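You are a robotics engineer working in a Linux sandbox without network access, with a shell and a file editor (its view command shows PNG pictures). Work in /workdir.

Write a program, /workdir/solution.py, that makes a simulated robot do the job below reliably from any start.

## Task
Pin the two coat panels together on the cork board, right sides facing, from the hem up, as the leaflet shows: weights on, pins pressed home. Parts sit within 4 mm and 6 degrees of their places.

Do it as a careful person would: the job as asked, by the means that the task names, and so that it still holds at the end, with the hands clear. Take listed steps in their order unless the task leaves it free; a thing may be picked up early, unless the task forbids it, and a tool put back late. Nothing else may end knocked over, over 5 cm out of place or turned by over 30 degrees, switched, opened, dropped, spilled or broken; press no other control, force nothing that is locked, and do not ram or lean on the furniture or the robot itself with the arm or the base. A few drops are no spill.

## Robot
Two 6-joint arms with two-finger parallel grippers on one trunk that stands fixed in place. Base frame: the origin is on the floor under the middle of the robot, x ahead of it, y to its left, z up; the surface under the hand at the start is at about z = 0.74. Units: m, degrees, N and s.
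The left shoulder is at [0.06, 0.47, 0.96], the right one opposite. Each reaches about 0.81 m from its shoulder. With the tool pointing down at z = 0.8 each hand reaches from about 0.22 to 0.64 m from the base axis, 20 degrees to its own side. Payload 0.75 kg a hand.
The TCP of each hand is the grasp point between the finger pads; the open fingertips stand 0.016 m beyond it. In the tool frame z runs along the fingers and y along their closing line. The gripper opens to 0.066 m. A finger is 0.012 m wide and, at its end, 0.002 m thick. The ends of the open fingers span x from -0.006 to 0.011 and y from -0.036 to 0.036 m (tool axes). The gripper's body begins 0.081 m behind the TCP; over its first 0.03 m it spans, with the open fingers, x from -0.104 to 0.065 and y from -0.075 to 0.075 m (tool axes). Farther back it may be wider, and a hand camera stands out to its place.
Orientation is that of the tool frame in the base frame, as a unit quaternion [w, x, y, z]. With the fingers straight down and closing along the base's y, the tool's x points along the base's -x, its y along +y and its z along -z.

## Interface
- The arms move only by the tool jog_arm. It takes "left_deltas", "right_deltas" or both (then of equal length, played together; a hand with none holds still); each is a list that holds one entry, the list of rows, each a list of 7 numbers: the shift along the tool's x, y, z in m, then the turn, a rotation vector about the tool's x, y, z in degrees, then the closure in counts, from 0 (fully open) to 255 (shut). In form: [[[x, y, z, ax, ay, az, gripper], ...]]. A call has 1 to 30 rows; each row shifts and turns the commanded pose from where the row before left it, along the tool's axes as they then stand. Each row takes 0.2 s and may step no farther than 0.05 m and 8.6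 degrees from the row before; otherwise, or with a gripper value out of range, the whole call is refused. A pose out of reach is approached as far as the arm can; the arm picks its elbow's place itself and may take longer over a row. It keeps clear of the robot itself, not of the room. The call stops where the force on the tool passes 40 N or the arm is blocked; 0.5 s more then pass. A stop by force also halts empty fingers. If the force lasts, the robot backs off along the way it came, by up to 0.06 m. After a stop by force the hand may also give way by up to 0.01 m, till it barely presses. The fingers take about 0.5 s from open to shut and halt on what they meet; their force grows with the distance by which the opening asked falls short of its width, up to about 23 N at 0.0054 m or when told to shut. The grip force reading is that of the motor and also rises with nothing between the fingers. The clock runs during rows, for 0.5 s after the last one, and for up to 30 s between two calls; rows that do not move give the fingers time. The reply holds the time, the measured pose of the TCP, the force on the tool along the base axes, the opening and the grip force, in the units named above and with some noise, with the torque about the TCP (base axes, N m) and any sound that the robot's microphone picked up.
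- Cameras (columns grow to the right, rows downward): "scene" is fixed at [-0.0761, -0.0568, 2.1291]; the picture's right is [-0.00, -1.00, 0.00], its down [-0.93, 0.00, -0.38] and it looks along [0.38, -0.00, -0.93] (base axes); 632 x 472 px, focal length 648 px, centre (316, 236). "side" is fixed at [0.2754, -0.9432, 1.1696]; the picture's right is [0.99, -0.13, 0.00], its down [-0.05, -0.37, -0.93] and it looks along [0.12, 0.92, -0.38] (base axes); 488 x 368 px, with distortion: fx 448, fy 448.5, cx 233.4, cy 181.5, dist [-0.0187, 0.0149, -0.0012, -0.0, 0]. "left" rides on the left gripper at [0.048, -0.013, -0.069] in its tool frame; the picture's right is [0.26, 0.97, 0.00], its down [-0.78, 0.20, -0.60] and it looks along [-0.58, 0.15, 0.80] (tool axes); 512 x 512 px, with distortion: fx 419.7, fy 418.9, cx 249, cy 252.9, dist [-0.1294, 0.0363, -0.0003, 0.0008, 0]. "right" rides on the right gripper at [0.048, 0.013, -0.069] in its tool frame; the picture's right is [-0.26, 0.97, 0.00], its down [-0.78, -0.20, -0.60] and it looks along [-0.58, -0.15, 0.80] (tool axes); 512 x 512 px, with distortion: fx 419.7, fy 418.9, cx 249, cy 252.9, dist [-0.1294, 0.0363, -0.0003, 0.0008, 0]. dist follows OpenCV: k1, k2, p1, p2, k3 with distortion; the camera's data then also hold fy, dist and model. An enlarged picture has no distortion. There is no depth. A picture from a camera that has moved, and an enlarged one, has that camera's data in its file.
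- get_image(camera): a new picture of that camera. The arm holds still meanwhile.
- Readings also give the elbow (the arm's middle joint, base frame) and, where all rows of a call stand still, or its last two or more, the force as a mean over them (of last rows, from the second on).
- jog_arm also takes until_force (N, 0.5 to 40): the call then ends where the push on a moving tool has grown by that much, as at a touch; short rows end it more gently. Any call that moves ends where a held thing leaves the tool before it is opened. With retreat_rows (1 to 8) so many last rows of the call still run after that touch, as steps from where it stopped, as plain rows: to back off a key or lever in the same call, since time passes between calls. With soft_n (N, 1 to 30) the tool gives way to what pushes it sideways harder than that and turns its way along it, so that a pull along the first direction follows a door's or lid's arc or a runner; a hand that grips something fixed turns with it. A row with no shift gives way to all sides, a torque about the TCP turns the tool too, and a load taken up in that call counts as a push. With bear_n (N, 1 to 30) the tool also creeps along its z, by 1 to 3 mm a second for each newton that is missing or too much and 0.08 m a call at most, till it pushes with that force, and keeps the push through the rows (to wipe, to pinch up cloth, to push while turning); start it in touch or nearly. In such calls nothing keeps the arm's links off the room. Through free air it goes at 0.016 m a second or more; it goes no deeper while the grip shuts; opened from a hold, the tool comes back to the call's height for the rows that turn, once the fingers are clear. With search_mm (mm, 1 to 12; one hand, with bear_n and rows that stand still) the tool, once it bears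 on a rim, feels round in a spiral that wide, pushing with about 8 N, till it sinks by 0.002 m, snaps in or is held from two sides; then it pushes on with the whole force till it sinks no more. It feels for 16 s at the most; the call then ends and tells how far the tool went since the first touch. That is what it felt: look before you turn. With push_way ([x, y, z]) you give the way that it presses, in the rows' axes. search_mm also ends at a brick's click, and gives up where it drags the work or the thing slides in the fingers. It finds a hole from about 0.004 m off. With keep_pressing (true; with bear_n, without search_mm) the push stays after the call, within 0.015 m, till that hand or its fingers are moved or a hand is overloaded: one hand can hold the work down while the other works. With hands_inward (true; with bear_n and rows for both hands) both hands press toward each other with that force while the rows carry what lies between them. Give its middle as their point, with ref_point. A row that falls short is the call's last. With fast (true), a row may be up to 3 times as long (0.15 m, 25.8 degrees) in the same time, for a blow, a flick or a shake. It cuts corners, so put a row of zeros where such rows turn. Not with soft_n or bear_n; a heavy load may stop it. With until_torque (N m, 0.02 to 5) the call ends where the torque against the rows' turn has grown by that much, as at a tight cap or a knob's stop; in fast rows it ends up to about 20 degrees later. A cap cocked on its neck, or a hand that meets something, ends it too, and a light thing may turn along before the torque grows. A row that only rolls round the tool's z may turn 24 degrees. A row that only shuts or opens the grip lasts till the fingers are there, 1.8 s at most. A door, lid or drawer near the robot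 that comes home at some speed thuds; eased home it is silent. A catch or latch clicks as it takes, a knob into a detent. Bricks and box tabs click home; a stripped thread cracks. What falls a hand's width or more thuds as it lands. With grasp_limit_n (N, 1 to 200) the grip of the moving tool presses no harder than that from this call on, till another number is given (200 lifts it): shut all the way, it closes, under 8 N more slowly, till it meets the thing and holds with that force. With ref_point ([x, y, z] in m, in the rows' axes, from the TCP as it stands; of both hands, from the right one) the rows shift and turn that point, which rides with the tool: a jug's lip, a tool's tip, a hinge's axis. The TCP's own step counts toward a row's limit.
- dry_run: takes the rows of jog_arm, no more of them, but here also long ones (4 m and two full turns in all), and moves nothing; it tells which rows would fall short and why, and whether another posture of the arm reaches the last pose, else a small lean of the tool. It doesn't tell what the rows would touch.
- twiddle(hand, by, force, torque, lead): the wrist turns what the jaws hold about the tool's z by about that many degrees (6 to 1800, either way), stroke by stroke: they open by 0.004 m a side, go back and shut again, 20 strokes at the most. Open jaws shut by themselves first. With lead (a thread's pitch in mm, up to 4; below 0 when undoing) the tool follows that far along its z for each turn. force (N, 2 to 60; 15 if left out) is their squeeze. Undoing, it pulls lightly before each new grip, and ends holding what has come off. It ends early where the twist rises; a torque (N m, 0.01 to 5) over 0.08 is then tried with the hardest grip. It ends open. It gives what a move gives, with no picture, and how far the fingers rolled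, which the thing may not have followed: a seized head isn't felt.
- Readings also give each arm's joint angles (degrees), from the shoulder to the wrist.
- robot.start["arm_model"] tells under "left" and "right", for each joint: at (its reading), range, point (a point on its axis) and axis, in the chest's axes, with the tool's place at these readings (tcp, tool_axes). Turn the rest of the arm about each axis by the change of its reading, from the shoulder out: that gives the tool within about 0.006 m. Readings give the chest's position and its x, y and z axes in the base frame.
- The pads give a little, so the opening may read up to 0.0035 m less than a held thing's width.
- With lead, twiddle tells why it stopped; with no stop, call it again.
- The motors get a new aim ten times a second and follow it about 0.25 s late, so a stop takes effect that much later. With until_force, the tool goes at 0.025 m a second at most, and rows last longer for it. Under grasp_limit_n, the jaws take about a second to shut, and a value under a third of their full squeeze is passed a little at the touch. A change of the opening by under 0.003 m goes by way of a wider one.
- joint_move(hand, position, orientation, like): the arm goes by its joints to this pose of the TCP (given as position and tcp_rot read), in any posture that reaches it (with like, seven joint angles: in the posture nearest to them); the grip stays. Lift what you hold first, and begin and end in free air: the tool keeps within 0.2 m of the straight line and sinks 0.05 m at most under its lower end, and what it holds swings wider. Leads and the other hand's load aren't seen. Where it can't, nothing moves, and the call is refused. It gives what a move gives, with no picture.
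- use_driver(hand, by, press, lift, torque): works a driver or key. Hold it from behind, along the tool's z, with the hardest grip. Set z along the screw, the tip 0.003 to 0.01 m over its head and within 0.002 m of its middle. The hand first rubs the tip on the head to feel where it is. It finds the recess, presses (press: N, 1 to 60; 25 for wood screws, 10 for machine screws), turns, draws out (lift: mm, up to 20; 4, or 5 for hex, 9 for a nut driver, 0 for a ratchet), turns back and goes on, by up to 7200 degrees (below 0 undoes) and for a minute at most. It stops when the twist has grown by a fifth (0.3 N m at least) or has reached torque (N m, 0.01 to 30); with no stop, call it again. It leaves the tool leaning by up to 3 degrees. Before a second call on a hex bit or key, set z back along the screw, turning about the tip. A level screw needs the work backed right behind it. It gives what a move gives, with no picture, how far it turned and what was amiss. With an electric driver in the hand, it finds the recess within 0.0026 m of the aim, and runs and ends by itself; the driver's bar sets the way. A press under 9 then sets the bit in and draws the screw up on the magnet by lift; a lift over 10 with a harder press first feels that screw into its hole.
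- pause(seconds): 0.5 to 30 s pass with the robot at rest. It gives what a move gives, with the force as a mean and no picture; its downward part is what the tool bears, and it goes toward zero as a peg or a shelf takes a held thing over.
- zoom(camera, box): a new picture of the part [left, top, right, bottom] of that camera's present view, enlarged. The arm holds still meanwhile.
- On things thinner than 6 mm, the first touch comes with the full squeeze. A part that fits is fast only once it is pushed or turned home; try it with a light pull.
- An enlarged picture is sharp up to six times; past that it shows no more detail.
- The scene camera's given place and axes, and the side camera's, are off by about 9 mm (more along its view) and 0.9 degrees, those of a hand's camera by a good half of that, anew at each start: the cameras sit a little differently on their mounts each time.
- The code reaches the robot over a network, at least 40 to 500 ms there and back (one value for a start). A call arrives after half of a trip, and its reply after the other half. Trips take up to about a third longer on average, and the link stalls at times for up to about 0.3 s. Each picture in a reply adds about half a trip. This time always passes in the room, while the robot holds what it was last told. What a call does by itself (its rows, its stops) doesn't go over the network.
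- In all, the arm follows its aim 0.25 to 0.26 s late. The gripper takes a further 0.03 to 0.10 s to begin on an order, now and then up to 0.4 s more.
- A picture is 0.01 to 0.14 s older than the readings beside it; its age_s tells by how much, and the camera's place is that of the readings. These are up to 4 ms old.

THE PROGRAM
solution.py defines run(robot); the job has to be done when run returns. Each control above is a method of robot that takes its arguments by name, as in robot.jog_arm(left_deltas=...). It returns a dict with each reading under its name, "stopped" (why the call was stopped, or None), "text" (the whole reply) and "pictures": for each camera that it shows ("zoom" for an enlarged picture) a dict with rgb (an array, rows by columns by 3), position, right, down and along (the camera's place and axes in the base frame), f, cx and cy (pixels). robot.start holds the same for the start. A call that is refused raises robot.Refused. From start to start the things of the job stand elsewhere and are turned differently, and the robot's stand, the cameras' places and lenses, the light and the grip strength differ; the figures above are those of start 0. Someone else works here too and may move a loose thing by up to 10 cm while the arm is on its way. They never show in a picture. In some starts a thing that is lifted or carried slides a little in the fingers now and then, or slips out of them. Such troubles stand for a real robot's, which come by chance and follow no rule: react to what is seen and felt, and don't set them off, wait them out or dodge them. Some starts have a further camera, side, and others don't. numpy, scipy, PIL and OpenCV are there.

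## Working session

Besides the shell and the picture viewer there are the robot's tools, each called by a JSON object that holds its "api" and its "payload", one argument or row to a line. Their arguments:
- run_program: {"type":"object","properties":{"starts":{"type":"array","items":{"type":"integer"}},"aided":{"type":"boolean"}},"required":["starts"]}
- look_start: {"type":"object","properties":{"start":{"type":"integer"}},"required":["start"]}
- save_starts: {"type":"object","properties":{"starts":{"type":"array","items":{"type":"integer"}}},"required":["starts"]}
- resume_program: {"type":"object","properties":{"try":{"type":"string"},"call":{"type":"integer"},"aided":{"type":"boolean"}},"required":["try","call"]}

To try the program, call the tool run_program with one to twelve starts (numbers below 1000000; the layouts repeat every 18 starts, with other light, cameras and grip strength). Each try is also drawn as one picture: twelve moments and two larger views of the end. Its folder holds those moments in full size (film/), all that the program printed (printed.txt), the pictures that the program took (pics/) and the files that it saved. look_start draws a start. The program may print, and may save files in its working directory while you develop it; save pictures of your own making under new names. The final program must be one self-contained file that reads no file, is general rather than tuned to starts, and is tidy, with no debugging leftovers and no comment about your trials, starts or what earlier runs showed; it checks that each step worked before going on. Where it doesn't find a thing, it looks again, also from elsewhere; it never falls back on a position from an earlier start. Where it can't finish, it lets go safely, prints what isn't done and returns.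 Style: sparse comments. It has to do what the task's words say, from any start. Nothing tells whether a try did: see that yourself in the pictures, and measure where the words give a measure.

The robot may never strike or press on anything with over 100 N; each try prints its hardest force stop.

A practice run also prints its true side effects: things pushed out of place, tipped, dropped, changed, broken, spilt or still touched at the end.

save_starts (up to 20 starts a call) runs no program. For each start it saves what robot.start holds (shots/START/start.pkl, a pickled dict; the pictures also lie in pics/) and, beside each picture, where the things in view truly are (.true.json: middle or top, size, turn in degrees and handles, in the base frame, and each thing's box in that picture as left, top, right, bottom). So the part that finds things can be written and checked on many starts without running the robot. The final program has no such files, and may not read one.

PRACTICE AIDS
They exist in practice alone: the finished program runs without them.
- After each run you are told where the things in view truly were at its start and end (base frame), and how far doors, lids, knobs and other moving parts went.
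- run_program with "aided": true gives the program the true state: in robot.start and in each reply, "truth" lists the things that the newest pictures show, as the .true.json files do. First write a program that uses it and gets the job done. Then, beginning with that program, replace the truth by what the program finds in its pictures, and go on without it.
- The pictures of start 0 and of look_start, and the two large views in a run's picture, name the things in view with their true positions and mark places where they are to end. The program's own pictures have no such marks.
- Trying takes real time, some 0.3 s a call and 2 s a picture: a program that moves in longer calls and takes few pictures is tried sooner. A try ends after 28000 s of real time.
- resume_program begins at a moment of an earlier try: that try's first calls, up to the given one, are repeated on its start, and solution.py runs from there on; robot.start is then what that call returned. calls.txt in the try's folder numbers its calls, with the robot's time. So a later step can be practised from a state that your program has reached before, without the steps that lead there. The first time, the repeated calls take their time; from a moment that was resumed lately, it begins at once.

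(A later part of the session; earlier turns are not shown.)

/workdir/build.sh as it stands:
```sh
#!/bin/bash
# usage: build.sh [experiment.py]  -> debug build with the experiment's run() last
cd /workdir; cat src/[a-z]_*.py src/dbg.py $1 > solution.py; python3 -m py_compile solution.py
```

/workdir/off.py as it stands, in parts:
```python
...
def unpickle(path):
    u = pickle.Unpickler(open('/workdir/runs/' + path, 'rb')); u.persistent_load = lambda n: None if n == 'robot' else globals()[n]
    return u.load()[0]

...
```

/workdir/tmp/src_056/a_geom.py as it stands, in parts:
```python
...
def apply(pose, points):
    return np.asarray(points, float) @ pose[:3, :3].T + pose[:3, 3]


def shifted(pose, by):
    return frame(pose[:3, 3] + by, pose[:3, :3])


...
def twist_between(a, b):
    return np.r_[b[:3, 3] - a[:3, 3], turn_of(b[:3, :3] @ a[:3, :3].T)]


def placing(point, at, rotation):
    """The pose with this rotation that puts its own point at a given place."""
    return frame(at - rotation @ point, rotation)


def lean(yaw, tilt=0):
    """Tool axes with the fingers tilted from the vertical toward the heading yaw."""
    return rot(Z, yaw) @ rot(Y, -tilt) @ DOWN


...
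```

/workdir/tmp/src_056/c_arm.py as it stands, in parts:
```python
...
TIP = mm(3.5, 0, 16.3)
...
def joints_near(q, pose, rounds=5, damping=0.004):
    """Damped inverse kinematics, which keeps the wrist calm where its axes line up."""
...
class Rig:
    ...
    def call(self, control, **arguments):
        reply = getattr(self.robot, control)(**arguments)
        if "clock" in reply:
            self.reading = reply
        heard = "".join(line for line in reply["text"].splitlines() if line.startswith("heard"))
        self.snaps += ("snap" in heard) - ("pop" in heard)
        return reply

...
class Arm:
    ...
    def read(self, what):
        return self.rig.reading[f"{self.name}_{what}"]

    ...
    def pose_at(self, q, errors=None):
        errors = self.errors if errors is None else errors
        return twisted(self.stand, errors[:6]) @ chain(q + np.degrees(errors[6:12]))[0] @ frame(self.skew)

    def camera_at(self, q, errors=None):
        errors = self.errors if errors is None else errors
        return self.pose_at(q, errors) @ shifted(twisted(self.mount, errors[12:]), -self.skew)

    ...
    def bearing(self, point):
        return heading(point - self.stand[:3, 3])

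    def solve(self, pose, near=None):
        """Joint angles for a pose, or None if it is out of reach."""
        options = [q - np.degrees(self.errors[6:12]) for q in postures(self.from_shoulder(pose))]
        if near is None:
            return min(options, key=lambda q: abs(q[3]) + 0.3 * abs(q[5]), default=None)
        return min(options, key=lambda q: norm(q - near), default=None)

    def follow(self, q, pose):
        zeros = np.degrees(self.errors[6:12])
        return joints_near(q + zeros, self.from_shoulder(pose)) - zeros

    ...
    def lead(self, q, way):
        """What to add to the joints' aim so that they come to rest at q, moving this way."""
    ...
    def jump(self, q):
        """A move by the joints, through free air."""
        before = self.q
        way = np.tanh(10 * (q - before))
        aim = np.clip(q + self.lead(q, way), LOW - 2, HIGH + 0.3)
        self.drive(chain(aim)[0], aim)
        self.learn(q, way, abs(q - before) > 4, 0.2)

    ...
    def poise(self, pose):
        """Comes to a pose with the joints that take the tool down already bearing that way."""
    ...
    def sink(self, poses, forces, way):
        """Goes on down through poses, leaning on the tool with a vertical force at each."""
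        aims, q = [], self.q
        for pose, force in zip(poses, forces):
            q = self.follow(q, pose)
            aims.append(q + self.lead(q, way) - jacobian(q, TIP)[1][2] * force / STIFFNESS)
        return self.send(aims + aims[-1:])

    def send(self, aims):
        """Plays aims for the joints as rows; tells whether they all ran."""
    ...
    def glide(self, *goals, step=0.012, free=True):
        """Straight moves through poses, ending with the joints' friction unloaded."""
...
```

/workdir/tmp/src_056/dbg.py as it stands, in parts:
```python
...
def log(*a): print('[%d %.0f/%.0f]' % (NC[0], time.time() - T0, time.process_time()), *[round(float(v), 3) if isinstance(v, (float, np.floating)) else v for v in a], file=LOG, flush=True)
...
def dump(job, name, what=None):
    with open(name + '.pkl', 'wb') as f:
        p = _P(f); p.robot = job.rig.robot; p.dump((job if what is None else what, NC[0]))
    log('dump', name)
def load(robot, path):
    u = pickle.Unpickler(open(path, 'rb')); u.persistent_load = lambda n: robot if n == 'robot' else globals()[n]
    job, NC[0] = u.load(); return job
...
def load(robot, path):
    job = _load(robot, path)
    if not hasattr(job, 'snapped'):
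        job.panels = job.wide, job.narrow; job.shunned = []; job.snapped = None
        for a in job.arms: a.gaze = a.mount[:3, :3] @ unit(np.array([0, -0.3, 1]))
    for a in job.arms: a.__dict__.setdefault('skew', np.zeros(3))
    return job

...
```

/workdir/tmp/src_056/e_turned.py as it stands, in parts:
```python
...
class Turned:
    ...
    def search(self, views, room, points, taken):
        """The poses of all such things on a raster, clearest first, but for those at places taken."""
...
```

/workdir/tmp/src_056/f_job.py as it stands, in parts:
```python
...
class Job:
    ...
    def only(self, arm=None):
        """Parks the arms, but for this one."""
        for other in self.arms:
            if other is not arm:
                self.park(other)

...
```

View /workdir/tmp/m.png

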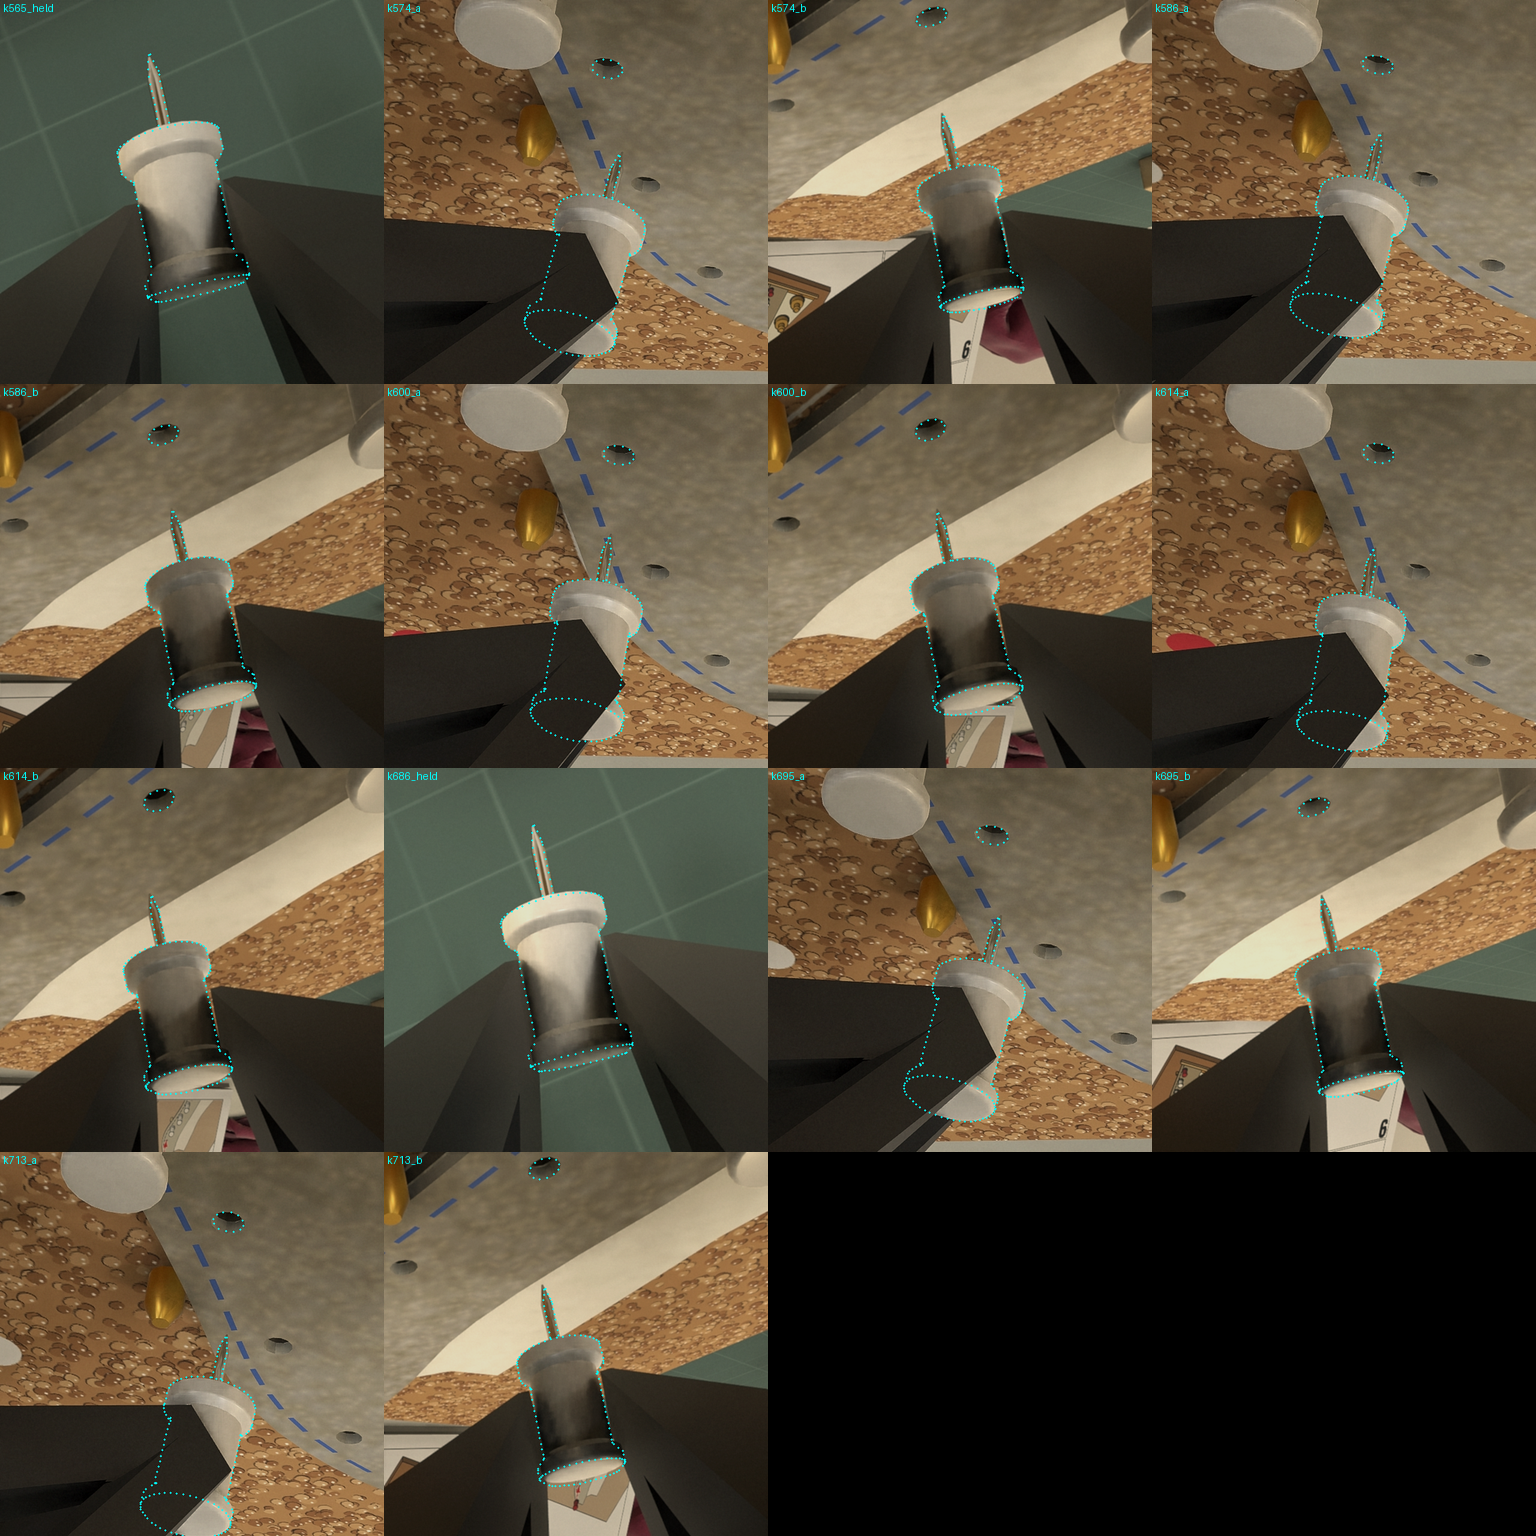

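```bash
cd /workdir && cat tmp/strokes.py; python3 tmp/strokes.py 050 | head -3; cat > tmp/poises.py <<'E'
import sys,glob,re,numpy as np
for d in sorted(glob.glob('runs/%s*'%sys.argv[1])):
    pin=1; seq=[]; out=[]; f=''
    for l in open(d+'/log.txt'):
        if ' fetch ' in l: f=l.split('fetch ')[1][0]+re.search(r'tilt (\d+)',l).group(1)
        if 'poise' in l: seq.append(np.array(re.search(r'poise \[(.*?)\]',l).group(1).split(),float))
        if 'STEP' in l and 'set pin' in l and seq:
            s=np.array(seq); out.append('%s:%d/%.1f'%(f,len(s),np.sqrt((s[1:]**2).sum(1).mean()))); seq=[]
    print(d[-8:],int(re.search(r'start(\d+)',d).group(1))%18,*out)
E
python3 tmp/poises.py 050; python3 tmp/poises.py 056
```

```text
import glob,re,sys,numpy as np
np.set_printoptions(precision=1,suppress=True)
V=lambda s: np.array(s.split(),float)
rows=[]
for r in sorted(sum([glob.glob('/workdir/runs/%s*'%p) for p in sys.argv[1:]],[])):
    cur=None; pin=1; n=0; nar=wid=np.zeros(3)
    for l in open(r+'/log.txt'):
        if m:=re.search(r'STEP \d+ set pin (\d)',l): pin=int(m[1])+1
        if m:=re.search(r'narrow panel [\d.]+ \[([^\]]*)\]',l): nar=V(m[1])
        if m:=re.search(r'wide panel [\d.]+ \[([^\]]*)\]',l): wid=V(m[1])
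        if m:=re.search(r'\] fetch (\w)\w+ .* tilt ([\d.]+)',l): arm,tilt=m[1],float(m[2])
        if m:=re.search(r'poise \[([^\]]*)\]',l): p=V(m[1]); n+=1; cur=None
        if m:=re.search(r'press ([\d.]+) \[([^\]]*)\]',l):
            if cur is None: cur=dict(r=r.split('start')[-1],pin=pin,arm=arm,tilt=tilt,p=p,n=n,nar=nar,wid=wid,s=[]); rows.append(cur); n=0
            cur['s'].append(V(m[2]))
ok=[c for c in rows if c['s'][-1][2]<4.5]
print(len(rows),'strokes',len(ok),'ok; poise mean',np.mean([c['p'] for c in ok],0),'first stage',np.mean([c['s'][0] for c in ok],0),np.std([c['s'][0] for c in ok],0),'poises',np.mean([c['n'] for c in rows]))
print('first-stage heights', np.histogram([c['s'][0][2] for c in ok],np.arange(2,11))[0])
for c in rows:
    if c['s'][-1][2]>=4.5: print(c['r'],c['pin'],c['arm'],c['tilt'],c['p'],'nar',c['nar'][:2],'wid',c['wid'][:2],'->',c['s'][0],c['s'][-1] if len(c['s'])>1 else '')
print()
for r in sorted({c['r'] for c in rows},key=int):
    o=[c for c in ok if c['r']==r and c['arm']=='r']
    if o: print(r,len(o),'fail',len([c for c in rows if c['r']==r])-len([c for c in ok if c['r']==r]),'poise',np.mean([c['p'] for c in o],0),'first',np.mean([c['s'][0] for c in o],0),np.std([c['s'][0] for c in o],0),'last',np.mean([c['s'][-1] for c in o],0),np.std([c['s'][-1] for c in o],0))
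101 strokes 89 ok; poise mean [-0.   0.   0.1] first stage [-0.2  0.1  5.6] [0.7 0.5 1. ] poises 4.069306930693069
first-stage heights [ 0  3 25 30 21  7  3  0]
54 1 r 44.0 [0.5 0.3 0.5] nar [-0.5 -0.2] wid [-0.   0.6] -> [ 2.5  2.4 10.4] 
start209 11 r49:2/0.3 r54:2/0.8 r54:3/1.4 r57:2/0.8 r49:5/1.7 r57:3/1.0 r54:4/1.7 r57:2/1.6 l54:2/0.6
_start54 0 r49:17/1.2 r54:3/1.3 r49:6/1.8 r49:10/1.6 r49:2/1.0 r54:6/1.0 r54:2/0.7 r54:3/1.1 r49:2/0.6
_start56 2 r49:8/1.7 r49:3/0.7 r49:2/0.8 r57:2/0.8 r54:4/1.2
_start59 5 r49:7/2.1 r54:7/1.4 r54:2/0.6 r54:2/1.4 r54:9/1.6 r49:3/1.1 r49:4/1.9 r49:3/1.2 r57:2/1.4
_start60 6 r49:5/1.3 r49:2/0.4 r49:6/1.3 r54:3/1.0 r54:6/1.2 r54:6/1.8 r44:2/0.6 r57:6/2.3 r49:2/0.7
_start61 7
_start63 9 r49:4/1.7 r49:4/1.8 r54:3/1.1 r54:2/2.0 r54:2/0.5 r44:2/0.4
_start67 13 r49:2/0.8 r49:4/1.2 r57:3/1.5 r54:3/1.2 r54:2/1.2 r54:2/0.6 r57:2/1.3
_start68 14 r57:3/1.1 r49:2/0.6 r49:5/1.2 r54:2/1.2 r54:2/0.9 r44:5/1.9 r44:4/1.9 r57:59/44.2 r49:5/2.0
_start70 16 r49:2/1.3 r54:16/1.3 r54:6/1.3 r54:3/1.6 r44:2/0.7 r49:4/2.1 r49:9/2.8 r49:4/3.9
_start71 17 r49:8/1.8 r49:3/0.6 r54:6/1.8 r54:4/1.2 r54:6/1.9 r54:2/0.6 r57:2/0.7 r49:4/2.1 r49:2/1.0
_start75 3 r54:6/1.8 r54:5/1.9 r54:2/0.6 r44:3/0.7 r44:2/1.1 r49:3/1.7 r54:7/1.7 r54:2/1.7 r57:4/2.5
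_start74 2 r49:4/1.4 r49:3/1.1 r49:8/1.7 r57:3/1.3 r54:4/1.5 r54:7/2.6 r54:7/1.7 r54:8/2.4 r49:8/2.0
_start79 7 r49:5/1.5 r49:4/0.9 r54:2/0.4 r57:4/1.0 r54:3/1.8 r57:6/1.8 r49:4/0.8 r49:7/2.2 r49:4/1.3
_start82 10 r49:2/1.0 r49:6/0.8 r49:7/1.0 r54:2/0.9 r49:4/0.7 r49:8/1.0 r44:2/0.8
_start88 16 r49:5/1.7 r54:4/1.0 r54:7/1.2 r44:8/2.2 r44:16/1.9 r49:6/2.6 r49:37/2.4 r54:5/1.7 r57:2/0.4
```

```bash
cd /workdir && ls -t exp | head -40 | xargs; ls runs | sed 's/_start.*//' | uniq -c | awk '{printf "%s(%s) ", $2, $1}'; echo; grep -l poise exp/*; for f in $(grep -l poise exp/* | tail -2); do echo "## $f"; cat $f; done
```

```text
seam.py res.py pry.py wedge4.py wedge3.py wedge2.py wedge.py full.py drag.py e9.py e10.py e8.py e7.py e6.py e5.py e4.py e3.py e2.py e1.py tips.py reg.py ba.py ortho.py fit2.py fit.py geo.py grid.py base0.py
002(1) 004(1) 005(1) 006(3) 007(1) 008(9) 009(1) 010(1) 011(1) 012(1) 013(1) 014(1) 015(1) 016(1) 017(1) 018(1) 019(1) 020(1) 021(1) 022(1) 023(1) 024(1) 025(1) 026(1) 027(1) 028(1) 030(4) 031(1) 032(1) 033(1) 034(4) 035(4) 036(1) 037(1) 038(1) 039(1) 040(1) 041(1) 042(1) 043(1) 044(8) 045(8) 047(8) 048(4) 049(4) 050(12) 051(1) 052(1) 053(1) 054(4) 055(3) 056(4) 
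exp/e9.py
## exp/e9.py
def run(robot):
    job, arm, other, pin, seat, hold, room = load(robot, '/workdir/runs/021_start0/above.pkl'); job.rig.snaps = 0
    pt = apply(inv(hold), pin.point); rng = np.random.default_rng(1)
    for back in (0, .04, .04, .06, None):
        if back is None: job.park(other)
        elif back: other.glide(shifted(other.pose, -back * other.pose[:3, 2]))
        t = time.time(); out = []
        for k in range(6):
            goal = shifted(seat @ hold, .018 * Z + rng.normal(size=3) * .001)
            arm.poise(goal); out.append(apply(arm.pose, pt) - apply(goal, pt))
        gap = min(norm(a[:, None] - b).min() for a in arm.silhouettes() for b in other.silhouettes())
        log('back', back, 'gap', gap, 'wall', (time.time() - t) / 6, np.mean(out, 0) * 1000, np.std(out, 0) * 1000)
```

```bash
cd /workdir && for s in 79 82; do grep -E "poise|press|STEP|\] sight" runs/056_start$s/log.txt | tail -n +9 | tr -s ' ' | sed -E 's/^\[([0-9]+) [0-9\/]+\] //; s/\[ /[/g; s/ \]/]/g; s/poise //; s/press ([0-9.]+) (\[[^]]*\]).*/P\2/; s/STEP.*/\n/; s/sight.*/S/' | tr '\n' ' ' | sed 's/  /\n/g' | head -8 | cut -c1-420; echo; done
```

```text
S [0.26 1.31 0.27] [-0.83 0.86 0.2] [-0.08 1.1 0.94] [0.26 1.53 1.51] [0.43 -0.45 -0.05] P[0.95 -1.2 4.77] P[1.08 -0.95 2.8] P[1.2 -0.86 -0.47]
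 S [-0.2 -0.72 -1.65] [0.04 -0.72 0.57] [0.76 -0.23 -0.11] [0.04 -0.22 1.04] P[1.38 -0.74 5.22] P[1.28 -0.82 3.7] P[1.16 -0.99 0.25] P[0.98 -1.31 -1.49]
 S [-0.6 -0.16 0.05] [-0.11 -0.02 0.36] P[0.5 -0.62 4.61] P[0.92 -0.42 2.88] P[0.79 -0.54 0.19] P[0.76 -0.57 -1.64]
 S [-0.25 0.43 1.15] [-0.72 0.69 -0.24] [-0.25 0.93 0.15] [0.03 0.65 -0.85] P[0.07 -0.1 4.75] P[1.03 -0.46 3.48] P[1.28 -0.47 1.13] P[0.45 -1.76 -1.6]
 S [0.2 -1.75 0.47] [-1.61 1.12 -1.03] [0.33 -0.01 -1.35] P[1.65 -0.3 5.96] P[1.23 -0.41 3.81] P[1.47 -0.43 1.82] P[1.17 -0.53 -0.26]
 S [1.97 0.9 1.48] [0.5 -1.46 -1.42] [0.62 -1.43 -1.34] [-1.89 0.07 -1.22] [-0.98 0.14 -1.23] [0.81 -0.06 0.42] P[1.36 -0.5 5.8] P[1.37 -0.57 3.74] P[0.99 -1.03 0.81] P[0.98 -1.35 -1.76]
 S [2.25 -1.81 0.31] [0.89 0.19 0.07] [0.92 0.05 0.2] [0.38 -0.49 -0.21] P[-0.06 -0.25 5.05] P[0.94 -0.97 2.97] P[1.06 -0.67 0.86] P[0.81 -0.99 -2.08]
 S [-0.51 1.96 1.48] [-0.85 0.85 0.28] [0.53 2.16 2.06] [-2.1 -1.39 -2.72] [-0.88 0.4 0.06] [1.07 0.17 -1.1] [0.66 -0.11 0.12] P[1.03 -0.68 5.44] P[1.44 -0.76 5.03] P[1.69 -0.78 2.97] P[1.52 -1.49 0.24]

S [-1.05 1.71 -0.87] [0.62 0.32 0.77] P[-0.04 0.43 5.22] P[0.03 0.33 2.08] P[-0.03 0.62 -0.67]
 S [1.04 0.94 1.31] [0.07 -0.35 0.37] P[1.48 0.63 10.16] S [-0.15 -0.62 -0.21] [0.48 -0.62 0.1] [1.02 -0.4 -0.01] [-0.43 0.36 -0.23] P[-1.15 0.49 5.1] P[-1.02 0.51 3.84] P[-1.09 0.44 -0.07]
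 S [-0.51 0.97 0.09] [-0.73 0.06 -0.04] [-0.77 -0.01 0.81] [-0.44 -0.04 -0.62] P[2.42 0.48 10.12] S [0.01 0.21 -0.2] [1.67 0.42 0.72] [0.39 0.34 0.2] P[-1.17 0.52 4.84] P[-1.1 0.73 3.1] P[-0.99 0.52 -0.17]
 S [-0.68 -0.77 -0.08] [0.27 0.12 0.82] P[-1.18 0.5 4.81] P[-1.09 0.34 2.78] P[-1.31 0.57 -0.45]
 S [-1.07 0.3 0.31] [0.32 -0.31 -0.29] P[2.25 0.87 10.44] S [0.68 0.13 0.45] [-0.47 -0.32 -0.5] P[-0.68 0.41 5.11] P[-0.52 0.97 3.49] P[-0.56 1.22 1.77] P[-0.61 0.88 -1.01]
 S [1.05 -1.57 -1.67] [-0.9 -0.37 -0.38] [0.81 0.65 -0.18] [0.25 -0.22 0.03] P[1.74 1.26 10.66] S [1.38 -0.31 -0.35] [0.38 -1.06 -0.08] [0.7 -0.3 0.73] [-0.37 0.03 0.03] P[-0.74 0.5 5.28] P[-0.4 1.22 3.89] P[-0.26 1.74 0.6] P[-0.42 1.71 -0.63]
 S [0.42 0.88 -0.27] [-0.51 0.08 0.62] P[-0.39 1.32 7.75] P[-0.34 1.67 4.44] P[-0.16 1.75 3.46] P[-1.08 0.68 -0.6]
```

```bash
cd /workdir && cat > tmp/t30.py <<'E'
exec(open('/workdir/off.py').read())
for r in ['056_start79','056_start82','056_start88']:
    job=unpickle(r+'/step2.pkl'); a=job.right
    print(r)
    R=np.array([twist_between(a.camera_at(q),p) for q,p,w in a.fixes])
    print(' pos rms',(R[:,:3]*1000).std(0),' rot rms',np.degrees(R[:,3:]).std(0), 'zeros',np.degrees(a.errors[6:12]))
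    job=unpickle(r+'/step13.pkl'); a=job.right
    print(' bias',a.bias*1000,'skew',a.skew*1000,'\n',a.learnt)
E
python3 tmp/t30.py; for s in 79 82; do grep -E "\] +hole|\] sight" runs/056_start$s/log.txt | tr -s ' ' | sed -E 's/^\[([0-9]+) [0-9\/]+\] //; s/\[ /[/g; s/ \]/]/g' | paste - - - | cut -c1-190; echo; done
```

```text
056_start79
 pos rms [0.18 0.16 0.26]  rot rms [0.07 0.09 0.04] zeros [ 0.34  0.11  0.06 -0.96 -1.66  4.25]
 bias [ 0.88 -1.07  0.17] skew [ 0.   -0.26  0.  ] 
 [[-0.03 -0.   -0.3   0.21  0.21  0.15]
 [ 0.06  0.14  0.08 -0.21  0.1  -0.19]]
056_start82
 pos rms [0.24 0.15 0.34]  rot rms [0.06 0.1  0.08] zeros [-0.35  0.21  0.22  1.36  0.39  1.15]
 bias [-1.62  0.06  0.17] skew [0.   1.44 0.  ] 
 [[-0.11 -0.09 -0.06 -0.07  0.16  0.06]
 [ 0.07  0.09 -0.12 -0.1   0.21  0.29]]
056_start88
 pos rms [0.28 0.18 0.15]  rot rms [0.04 0.06 0.04] zeros [-1.05 -0.15 -0.3   1.98  0.6   0.34]
 bias [-3.24  0.25 -2.01] skew [0.   1.18 0.  ] 
 [[ 0.05 -0.05 -0.11  0.01  0.18  0.22]
 [ 0.03  0.25 -0.18  0.05 -0.07 -0.21]]
hole 0.958 [0.1 0.24 0.04]	hole 1.0 [0.05 0.11 0.25]	sight [-1. 0.2 0.4] [-0.2 -6.2 -0.] point [-0.46 2.11 12.62] axis [-2.5 -5.96]
hole 0.75 [-0.05 -0.14 0.]	hole 1.0 [0.06 0.07 0.2]	sight [0.1 0. -1.5] [-0.1 -4.2 -0.] point [0.97 2.2 10.44] axis [-2.31 -4.03]
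hole 0.875 [-0.06 0.33 -0.21]	hole 1.0 [-0.01 0.17 0.37]	sight [-0.7 0. 0.] [-0.5 -3.9 -0.] point [-1.31 -0.14 10.59] axis [-1.97 -3.61]
hole 0.792 [0.1 0.23 0.03]	hole 1.0 [-0.31 0.42 0.43]	sight [-0.9 -0. 0.1] [-0.3 -3.4 0.] point [-0.62 1. 12.99] axis [-1.66 -3.4]
hole 0.792 [-0.04 0.11 -0.1]	hole 1.0 [-0.2 0.22 0.15]	sight [-0. -0. 0.2] [-0.2 -2.8 0.] point [-0.04 1.4 12.72] axis [-1.5 -2.74]
hole 0.917 [-0.1 0.5 -0.39]	hole 1.0 [-0.47 0.44 0.18]	sight [-0.5 0. -0.] [-0.1 -2. -0.] point [-0.58 0.52 11.55] axis [-1.14 -1.82]
hole 0.958 [-0.04 0.22 -0.19]	hole 1.0 [-0.45 0.54 0.21]	sight [0.3 -0.1 0.3] [0.5 -7.3 0.] point [0.85 1.97 12.26] axis [-3.87 -6.48]
hole 0.792 [-0.05 0.46 -0.42]	hole 0.875 [-1.34 0.4 -1.51]	sight [1.7 -0.1 -0.7] [-0.7 -4.6 -0.] point [2.91 2.68 13.26] axis [-3.91 -3.51]
hole 0.792 [0.09 0.29 -0.01]	hole 1.0 [0.56 -0.21 0.25]	sight [0.1 -0.1 -0.] [0.3 -3.5 0.] point [-0.01 1.96 13.21] axis [-1.47 -3.45]

hole 0.958 [-0.05 0.21 -0.31]	hole 1.0 [-0.04 0.51 -0.21]	sight [-0.4 0.2 0.5] [-0.6 -3.7 -0.] point [1.26 -1.14 11.08] axis [-3.8 0.4]
hole 0.833 [0.07 0.45 -0.13]	hole 1.0 [0.23 -0.24 -0.17]	sight [-0.5 0.2 0.4] [-0.7 -4.7 0.] point [3.03 1.9 10.58] axis [-2.75 -4.03]
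hole 0.75 [-0.05 0.5 -0.31]	hole 1.0 [0.19 -0.21 -0.13]	sight [-0.2 0.1 0.2] [0.4 -0.6 0.] point [1.72 -0.15 9.8] axis [-0.08 -0.74]
hole 0.917 [-0.05 0.22 -0.17]	hole 1.0 [0.22 -0.22 -0.14]	sight [-0.1 -0.1 0.3] [-0.2 -7.7 -0.] point [4.18 3.17 13.] axis [-3.83 -7.27]
hole 0.833 [-0.03 0.25 -0.15]	hole 1.0 [0.59 -0.34 0.08]	sight [-0.3 -0. -0.] [-0.1 0.5 0.] point [1.64 -0.11 9.25] axis [0.15 0.46]
hole 0.875 [0.01 0.23 -0.1]	hole 1.0 [0.23 -0.3 -0.3]	sight [-0.3 0.1 0.2] [-0.1 -4.2 -0.] point [1.95 1.93 12.65] axis [-2.2 -4.1]
hole 0.833 [0.22 0.54 -0.16]	hole 1.0 [0.38 -0.5 -0.33]	sight [-0.2 0.1 0.] [-0.6 -3.9 0.] point [1.85 1.93 11.01] axis [-2.35 -3.4]
hole 0.917 [0.15 0.4 -0.13]	hole 1.0 [0.62 -0.5 -0.03]	sight [-0.1 -0. 0.1] [-0.5 -0.5 -0.] point [1.45 -0.38 9.24] axis [-0.66 -0.16]
hole 0.917 [0.05 0.25 -0.07]	hole 1.0 [0.6 -0.61 -0.22]	sight [-0.8 0.2 0.3] [-0.4 -2.1 -0.] point [1.7 0.45 10.73] axis [-1.5 -1.75]
hole 0.958 [0.05 0.47 -0.18]	hole 1.0 [0.52 -0.45 -0.07]	sight [-0.1 -0.3 -0.3] [-0.1 -1.3 0.] point [2.55 -1. 9.65] axis [-0.75 -1.14]
hole 0.833 [-0.06 0.28 -0.24]	hole 0.917 [-0.19 0.14 -0.02]	sight [0.1 0.2 0.3] [-0.4 -3.2 0.] point [3.86 0.96 12.19] axis [-2.28 -2.71]
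```

```bash
cd /workdir && cat > exp/fr.py <<'E'
def run(robot):
    job = Job(robot); job.only(); arm = job.right; D = []
    for x in (0.36, 0.48, 0.6):
        P = np.array([x, -0.02, 0.80]); tool = placing(TIP, P, lean(arm.bearing(P), 49))
        arm.jump(arm.solve(shifted(tool, 0.05 * Z))); arm.glide(shifted(tool, 0.02 * Z)); arm.learnt[:] = 0
        def rec(tag, pose):
            D.append((x, tag, arm.q, arm.follow(arm.q, pose), joints_near(arm.q, arm.aim), apply(arm.pose, TIP) - apply(pose, TIP), arm.read('force')))
        for k in range(7):
            way = arm.poise(shifted(tool, 0.013 * Z)); rec('poise', shifted(tool, 0.013 * Z))
            if k % 2:
                job.rig.call('pause', seconds=2); rec('pause', shifted(tool, 0.013 * Z))
            arm.sink([shifted(tool, z * Z) for z in np.linspace(0.013, 0.0045, 5)[1:]], [0] * 4, way); rec('sink', shifted(tool, 0.0045 * Z))
        # small single steps of the aim, all joints
        q0 = arm.follow(arm.q, shifted(tool, 0.02 * Z))
        for s in np.r_[-1.5, -1.5, np.arange(-1, 1.21, 0.1)]:
            arm.send([q0 + arm.lead(q0, 0) + s * np.array([.4, 1, -.8, .5, .5, .5])]); rec('step', arm.pose_at(q0))
    pickle.dump(D, open('fr.pkl', 'wb'))
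E
./build.sh exp/fr.py
```

```text
(no output)
```

{"api": "run_program", "payload": {
  "starts": [79,82,88],
  "aided": true
}}

```text
start 79: the program ran to its end; ended at 217 s after 134 calls; force stops 0; side effects: none; picture: runs/057_start79/film.png
truly, at the start (base frame, m): trial side panel middle [0.443, 0.276, 0.764], turned -90.0 degrees; trial front panel middle [0.443, -0.129, 0.764], turned 90.0 degrees; brass cloth weight middle [0.394, 0.472, 0.765], turned 33.0 degrees; brass cloth weight middle [0.559, 0.413, 0.765], turned -83.0 degrees; push pin middle [0.304, -0.202, 0.754], turned -95.0 degrees; push pin middle [0.269, -0.284, 0.754], turned -48.0 degrees; push pin middle [0.364, -0.215, 0.754], turned -128.0 degrees; push pin middle [0.392, -0.341, 0.754], turned 105.0 degrees; push pin middle [0.43, -0.252, 0.768], turned -90.0 degrees; push pin middle [0.457, -0.376, 0.754], turned 95.0 degrees; push pin middle [0.48, -0.252, 0.768], turned -90.0 degrees; push pin middle [0.516, -0.341, 0.754], turned 76.0 degrees; push pin middle [0.567, -0.26, 0.754], turned 90.0 degrees; seam kit board middle [0.44, 0.06, 0.752], turned -90.0 degrees; pinning board middle [0.44, 0.06, 0.761], turned -90.0 degrees
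truly, at the end (base frame, m): trial side panel middle [0.443, 0.276, 0.764], turned -90.0 degrees; trial front panel middle [0.443, -0.129, 0.764], turned 90.0 degrees; brass cloth weight middle [0.394, 0.472, 0.765], turned 33.0 degrees; brass cloth weight middle [0.559, 0.413, 0.765], turned -83.0 degrees; push pin middle [0.304, -0.202, 0.754], turned -95.0 degrees; push pin middle [0.269, -0.284, 0.754], turned -48.0 degrees; push pin middle [0.364, -0.215, 0.754], turned -128.0 degrees; push pin middle [0.392, -0.341, 0.754], turned 105.0 degrees; push pin middle [0.43, -0.252, 0.768], turned -90.0 degrees; push pin middle [0.457, -0.376, 0.754], turned 95.0 degrees; push pin middle [0.48, -0.252, 0.768], turned -90.0 degrees; push pin middle [0.516, -0.341, 0.754], turned 76.0 degrees; push pin middle [0.567, -0.26, 0.754], turned 90.0 degrees; seam kit board middle [0.44, 0.06, 0.752], turned -90.0 degrees; pinning board middle [0.44, 0.06, 0.761], turned -90.0 degrees; seam leaflet middle [0.798, 0.144, 0.873], turned -74.0 degrees

start 82: the program ran to its end; ended at 220 s after 134 calls; force stops 0; side effects: none; picture: runs/057_start82/film.png
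truly, at the start (base frame, m): trial side panel middle [0.493, 0.176, 0.764], turned -90.0 degrees; trial front panel middle [0.493, -0.229, 0.764], turned 90.0 degrees; brass cloth weight middle [0.451, 0.377, 0.765], turned 78.0 degrees; brass cloth weight middle [0.575, 0.283, 0.765], turned -176.0 degrees; push pin middle [0.373, -0.312, 0.754], turned -102.0 degrees; push pin middle [0.316, -0.383, 0.754], turned -131.0 degrees; push pin middle [0.434, -0.332, 0.763], turned -180.0 degrees; push pin middle [0.405, -0.472, 0.754], turned 60.0 degrees; push pin middle [0.48, -0.353, 0.768], turned -90.0 degrees; push pin middle [0.492, -0.494, 0.754], turned -1.0 degrees; push pin middle [0.53, -0.353, 0.768], turned -90.0 degrees; push pin middle [0.521, -0.471, 0.755], turned -69.0 degrees; push pin middle [0.602, -0.324, 0.754], turned -108.0 degrees; pinning board middle [0.49, -0.04, 0.761], turned -90.0 degrees; seam kit board middle [0.49, -0.04, 0.752], turned -90.0 degrees
truly, at the end (base frame, m): trial side panel middle [0.493, 0.176, 0.764], turned -90.0 degrees; trial front panel middle [0.493, -0.229, 0.764], turned 90.0 degrees; brass cloth weight middle [0.451, 0.377, 0.765], turned 78.0 degrees; brass cloth weight middle [0.575, 0.283, 0.765], turned -176.0 degrees; push pin middle [0.373, -0.312, 0.754], turned -102.0 degrees; push pin middle [0.316, -0.383, 0.754], turned -131.0 degrees; push pin middle [0.434, -0.332, 0.763], turned -180.0 degrees; push pin middle [0.405, -0.472, 0.754], turned 60.0 degrees; push pin middle [0.48, -0.353, 0.768], turned -90.0 degrees; push pin middle [0.492, -0.494, 0.754], turned -1.0 degrees; push pin middle [0.53, -0.353, 0.768], turned -90.0 degrees; push pin middle [0.521, -0.471, 0.755], turned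 -69.0 degrees; push pin middle [0.602, -0.324, 0.754], turned -108.0 degrees; pinning board middle [0.49, -0.04, 0.761], turned -90.0 degrees; seam kit board middle [0.49, -0.04, 0.752], turned -90.0 degrees; seam leaflet middle [0.852, 0.037, 0.873], turned -78.0 degrees

start 88: the program ran to its end; ended at 179 s after 134 calls; force stops 0; side effects: none; picture: runs/057_start88/film.png
truly, at the start (base frame, m): trial side panel middle [0.543, 0.226, 0.764], turned -90.0 degrees; trial front panel middle [0.543, -0.179, 0.764], turned 90.0 degrees; brass cloth weight middle [0.391, 0.38, 0.765], turned 33.0 degrees; brass cloth weight middle [0.585, 0.411, 0.765], turned -94.0 degrees; push pin middle [0.397, -0.247, 0.754], turned -129.0 degrees; push pin middle [0.394, -0.411, 0.754], turned -29.0 degrees; push pin middle [0.48, -0.303, 0.768], turned -90.0 degrees; push pin middle [0.456, -0.395, 0.754], turned 100.0 degrees; push pin middle [0.53, -0.303, 0.768], turned -90.0 degrees; push pin middle [0.566, -0.372, 0.754], turned -66.0 degrees; push pin middle [0.559, -0.298, 0.769], turned 116.0 degrees; push pin middle [0.593, -0.451, 0.745], turned -125.0 degrees; push pin middle [0.666, -0.333, 0.754], turned -173.0 degrees; pinning board middle [0.54, 0.01, 0.761], turned -90.0 degrees; seam kit board middle [0.54, 0.01, 0.752], turned -90.0 degrees
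truly, at the end (base frame, m): trial side panel middle [0.543, 0.226, 0.764], turned -90.0 degrees; trial front panel middle [0.543, -0.179, 0.764], turned 90.0 degrees; brass cloth weight middle [0.391, 0.38, 0.765], turned 33.0 degrees; brass cloth weight middle [0.585, 0.411, 0.765], turned -94.0 degrees; push pin middle [0.397, -0.247, 0.754], turned -129.0 degrees; push pin middle [0.394, -0.411, 0.754], turned -29.0 degrees; push pin middle [0.48, -0.303, 0.768], turned -90.0 degrees; push pin middle [0.456, -0.395, 0.754], turned 100.0 degrees; push pin middle [0.53, -0.303, 0.768], turned -90.0 degrees; push pin middle [0.566, -0.372, 0.754], turned -66.0 degrees; push pin middle [0.559, -0.298, 0.769], turned 116.0 degrees; push pin middle [0.593, -0.451, 0.745], turned -125.0 degrees; push pin middle [0.666, -0.333, 0.754], turned -173.0 degrees; pinning board middle [0.54, 0.01, 0.761], turned -90.0 degrees; seam kit board middle [0.54, 0.01, 0.752], turned -90.0 degrees; seam leaflet middle [0.874, 0.095, 0.873], turned -80.0 degrees
```

```bash
cd /workdir && cat > tmp/t31.py <<'E'
import pickle,numpy as np
np.set_printoptions(precision=2,suppress=True,linewidth=200)
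for s in (79,82,88):
    D=pickle.load(open('runs/057_start%d/fr.pkl'%s,'rb'))
    for x in (.36,.48,.6):
        for tag in ('poise','sink'):
            d=[r for r in D if r[0]==x and r[1]==tag]
            e=np.array([r[2]-r[3] for r in d]); m=np.array([r[5] for r in d])*1000
            print(s,x,tag,'mean',e.mean(0),'sd',e.std(0),'tip',m.mean(0).round(1),m.std(0).round(1))
D=pickle.load(open('runs/057_start88/fr.pkl','rb'))
d=[r for r in D if r[0]==.6]; print(d[0][3])
for r in d: print(r[1][:4],(r[2]-r[3]),(r[4]-r[3]) if r[1]=='step' else (r[5]*1000).round(1))
E
python3 tmp/t31.py | tr -s ' '
```

```text
79 0.36 poise mean [ 0.07 0.37 -0.25 -0.33 -0.53 0.31] sd [0.1 0.16 0.14 0.31 0.09 0.26] tip [ 0.4 2.3 -0.5] [0.6 1. 0.8]
79 0.36 sink mean [ 0.04 0.32 -0.16 -0.42 -0.32 0.34] sd [0.09 0.12 0.13 0.26 0.18 0.23] tip [-0.1 1.3 -1.2] [0.5 1. 0.5]
79 0.48 poise mean [-0.03 0.31 -0.23 -0.17 -0.53 0.23] sd [0.06 0.05 0.13 0.64 0.09 0.59] tip [ 1.5 1.2 -0.3] [0.3 0.9 0.6]
79 0.48 sink mean [-0.09 0.25 -0.17 0.23 -0.25 -0.2 ] sd [0.05 0.06 0.12 1.35 0.08 1.31] tip [ 1.4 0. -0.9] [0.2 0.7 0.5]
79 0.6 poise mean [-0.01 0.29 -0.28 -0.14 -0.39 0.2 ] sd [0.05 0.14 0.22 0.3 0.14 0.28] tip [ 1.4 0.8 -0.4] [0.4 0.7 0.8]
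79 0.6 sink mean [-0.01 0.19 -0.25 -0.01 -0.17 0.02] sd [0.05 0.1 0.23 0.37 0.17 0.39] tip [1. 0.6 0. ] [0.7 0.7 0.9]
82 0.36 poise mean [ 0. 0.41 -0.07 0.03 -0.56 0.05] sd [0.1 0.06 0.11 0.55 0.12 0.5 ] tip [ 0.5 0.6 -1.9] [0.8 0.5 0.2]
82 0.36 sink mean [ 0.01 0.35 -0.06 0.04 -0.22 0.05] sd [0.1 0.08 0.1 0.55 0.12 0.48] tip [-0. 0.1 -2.3] [0.7 0.6 0.5]
82 0.48 poise mean [ 0.07 0.28 -0.11 -0.14 -0.34 0.12] sd [0.06 0.12 0.19 0.5 0.17 0.51] tip [-0. 1.1 -1.3] [0.8 0.6 1. ]
82 0.48 sink mean [ 0.05 0.24 -0.13 -2.2 -0.09 2.12] sd [0.01 0.1 0.22 0.68 0.32 0.64] tip [-0.4 0.8 -1.5] [0.4 0.5 0.6]
82 0.6 poise mean [-0.06 0.22 -0.08 -0.02 -0.62 -0.02] sd [0.08 0.19 0.38 0.65 0.1 0.7 ] tip [ 1.6 0.3 -0.3] [1.3 0.9 1.4]
82 0.6 sink mean [-0.03 0.28 -0.07 0.08 -0.14 -0.05] sd [0.06 0.15 0.34 0.64 0.27 0.68] tip [ 0.2 -0.3 -2.5] [1. 0.9 1.7]
88 0.36 poise mean [ 0. 0.38 -0.09 0.18 -0.69 -0.29] sd [0.16 0.14 0.26 0.66 0.11 0.57] tip [ 0.8 1.1 -1.1] [1.2 1.6 0.9]
88 0.36 sink mean [-0. 0.33 -0.01 0.11 -0.48 -0.12] sd [0.12 0.17 0.21 0.82 0.25 0.69] tip [ 0.3 0.2 -1.8] [0.5 1.3 0.9]
88 0.48 poise mean [-0.01 0.38 -0.11 -0.21 -0.69 0.12] sd [0.08 0.14 0.16 0.49 0.13 0.37] tip [ 1. 1. -1.4] [0.7 1. 1.5]
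88 0.48 sink mean [ 0.03 0.35 -0.07 0.11 -0.45 -0.05] sd [0.06 0.15 0.16 1.82 0.2 1.86] tip [ 0.2 0.7 -2.1] [0.9 0.6 1.3]
88 0.6 poise mean [-0.04 0.18 -0.16 -0.24 -0.39 0.19] sd [0.07 0.19 0.15 0.58 0.27 0.58] tip [ 1.4 0.3 -0. ] [0.6 0.6 2.1]
88 0.6 sink mean [-0.04 0.15 -0.16 -0.4 -0.02 0.37] sd [0.08 0.1 0.19 0.48 0.25 0.49] tip [ 0.8 -0.3 -0.6] [0.9 0.5 1. ]
[39.81 52.8 64.25 0. 13.96 -0. ]
pois [-0.07 -0.01 0.08 0.32 -0.55 -0.4 ] [1.1 0.3 1. ]
sink [-0.08 0.01 0.17 -0.16 0.02 0.03] [ 0. -1.4 -1.4]
pois [ 0.08 0.06 0.01 -1.17 -0.49 1.05] [0.8 0.6 0.5]
paus [ 0.09 0.12 -0.05 -1.28 -0.37 1.11] [0.7 0.6 0. ]
sink [ 0.1 0.18 -0.03 -1.13 -0.03 1.08] [-0.4 0. -1.9]
pois [-0.02 0.18 -0.23 -0.2 -0.54 0.41] [1.8 1. 1.1]
sink [-0.04 0.09 -0.16 -0.08 -0.02 0.33] [ 0.8 -0. 0.1]
pois [-0.14 0.31 -0.31 0.24 0.03 -0.43] [ 1.5 -0.8 -1.5]
paus [-0.12 0.37 -0.48 0.14 0.13 -0.35] [ 1.7 -0.3 -1.2]
sink [-0.12 0.28 -0.4 -0. 0.1 -0.26] [ 1.7 -0.5 -0.7]
pois [ 0.01 -0.09 -0.09 -0.97 -0.71 0.93] [2.3 1. 3.7]
sink [ 0.03 0.04 -0.07 -0.97 -0.37 1.03] [1.2 0.4 1. ]
pois [-0.14 0.45 -0.23 0.38 -0.47 -0.3 ] [ 1.8 -0.3 -2.5]
paus [-0.12 0.49 -0.29 0.32 -0.45 -0.26] [ 1.8 -0.1 -2.6]
sink [-0.15 0.21 -0.25 0.21 -0.31 -0.11] [ 2.2 -0.3 0.2]
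pois [-0. 0.38 -0.32 -0.3 0.02 0.1 ] [ 0.6 0.1 -2.3]
sink [-0. 0.24 -0.38 -0.68 0.46 0.51] [ 0.5 -0.5 -1.4]
step [-0.49 0.55 -0.18 -0.91 -1.18 -0.2 ] [-0.6 -3.35 0.99 -0.75 -1.18 -0.75]
step [-0.53 0.41 -0.09 -0.88 -1.13 -0.27] [-0.6 -3.35 0.99 -0.75 -1.18 -0.75]
step [-0.53 0.38 -0.05 -0.86 -1.1 -0.18] [-0.4 -2.85 0.59 -0.5 -0.93 -0.5 ]
step [-0.49 0.34 -0.03 -0.67 -0.24 -0.15] [-0.36 -2.75 0.51 -0.45 -0.88 -0.45]
step [-0.45 0.33 -0.07 -0.69 -0.2 -0.11] [-0.32 -2.65 0.43 -0.4 -0.83 -0.4 ]
step [-0.43 0.32 -0.09 -0.8 -0.2 -0.01] [-0.28 -2.55 0.35 -0.35 -0.78 -0.35]
step [-0.3 0.32 -0.1 -1.17 -0.23 0.42] [-0.24 -2.45 0.27 -0.3 -0.73 -0.3 ]
step [-0.3 0.3 -0.09 -1.17 -0.22 0.42] [-0.2 -2.35 0.19 -0.25 -0.68 -0.25]
step [-0.22 0.26 -0.06 -1.49 -0.21 0.79] [-0.16 -2.25 0.11 -0.2 -0.63 -0.2 ]
step [-0.21 0.23 -0.03 -0.47 -0.23 0.42] [-0.12 -2.15 0.03 -0.15 -0.58 -0.15]
step [-0.2 0.22 -0.04 -0.47 -0.22 0.42] [-0.08 -2.05 -0.05 -0.1 -0.53 -0.1 ]
step [-0.12 0.2 -0.05 -0.65 -0.23 0.52] [-0.04 -1.95 -0.13 -0.05 -0.48 -0.05]
step [-0.1 0.21 -0.11 -0.49 0.11 0.5 ] [ 0. -1.85 -0.21 -0. -0.43 0. ]
step [-0.06 0.2 -0.27 -0.49 0.27 0.61] [ 0.04 -1.75 -0.29 0.05 -0.38 0.05]
step [-0.05 0.2 -0.33 -0.49 0.31 0.62] [ 0.08 -1.65 -0.37 0.1 -0.33 0.1 ]
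step [ 0.05 0.19 -0.36 -0.77 0.3 1.01] [ 0.12 -1.55 -0.45 0.15 -0.28 0.15]
step [ 0.05 0.19 -0.39 -0.77 0.3 1.01] [ 0.16 -1.45 -0.53 0.2 -0.23 0.2 ]
step [ 0.07 0.2 -0.45 -0.59 0.31 0.99] [ 0.2 -1.35 -0.61 0.25 -0.18 0.25]
step [ 0.07 0.23 -0.44 -0.57 0.25 1.03] [ 0.24 -1.25 -0.69 0.3 -0.13 0.3 ]
step [ 0.08 0.23 -0.46 -0.57 0.19 1.04] [ 0.28 -1.15 -0.77 0.35 -0.08 0.35]
step [ 0.11 0.23 -0.5 -0.69 0.11 1.12] [ 0.32 -1.05 -0.85 0.4 -0.03 0.4 ]
step [ 0.11 0.23 -0.51 -0.09 0.1 1.13] [ 0.36 -0.95 -0.93 0.45 0.02 0.45]
step [ 0.12 0.23 -0.52 0.83 0.12 0.01] [ 0.4 -0.85 -1.01 0.5 0.07 0.5 ]
step [ 0.15 0.24 -0.59 0.82 0.28 -0.08] [ 0.44 -0.75 -1.09 0.55 0.12 0.55]
step [ 0.18 0.28 -0.69 0.72 0.27 0.02] [ 0.48 -0.65 -1.17 0.6 0.17 0.6 ]
```

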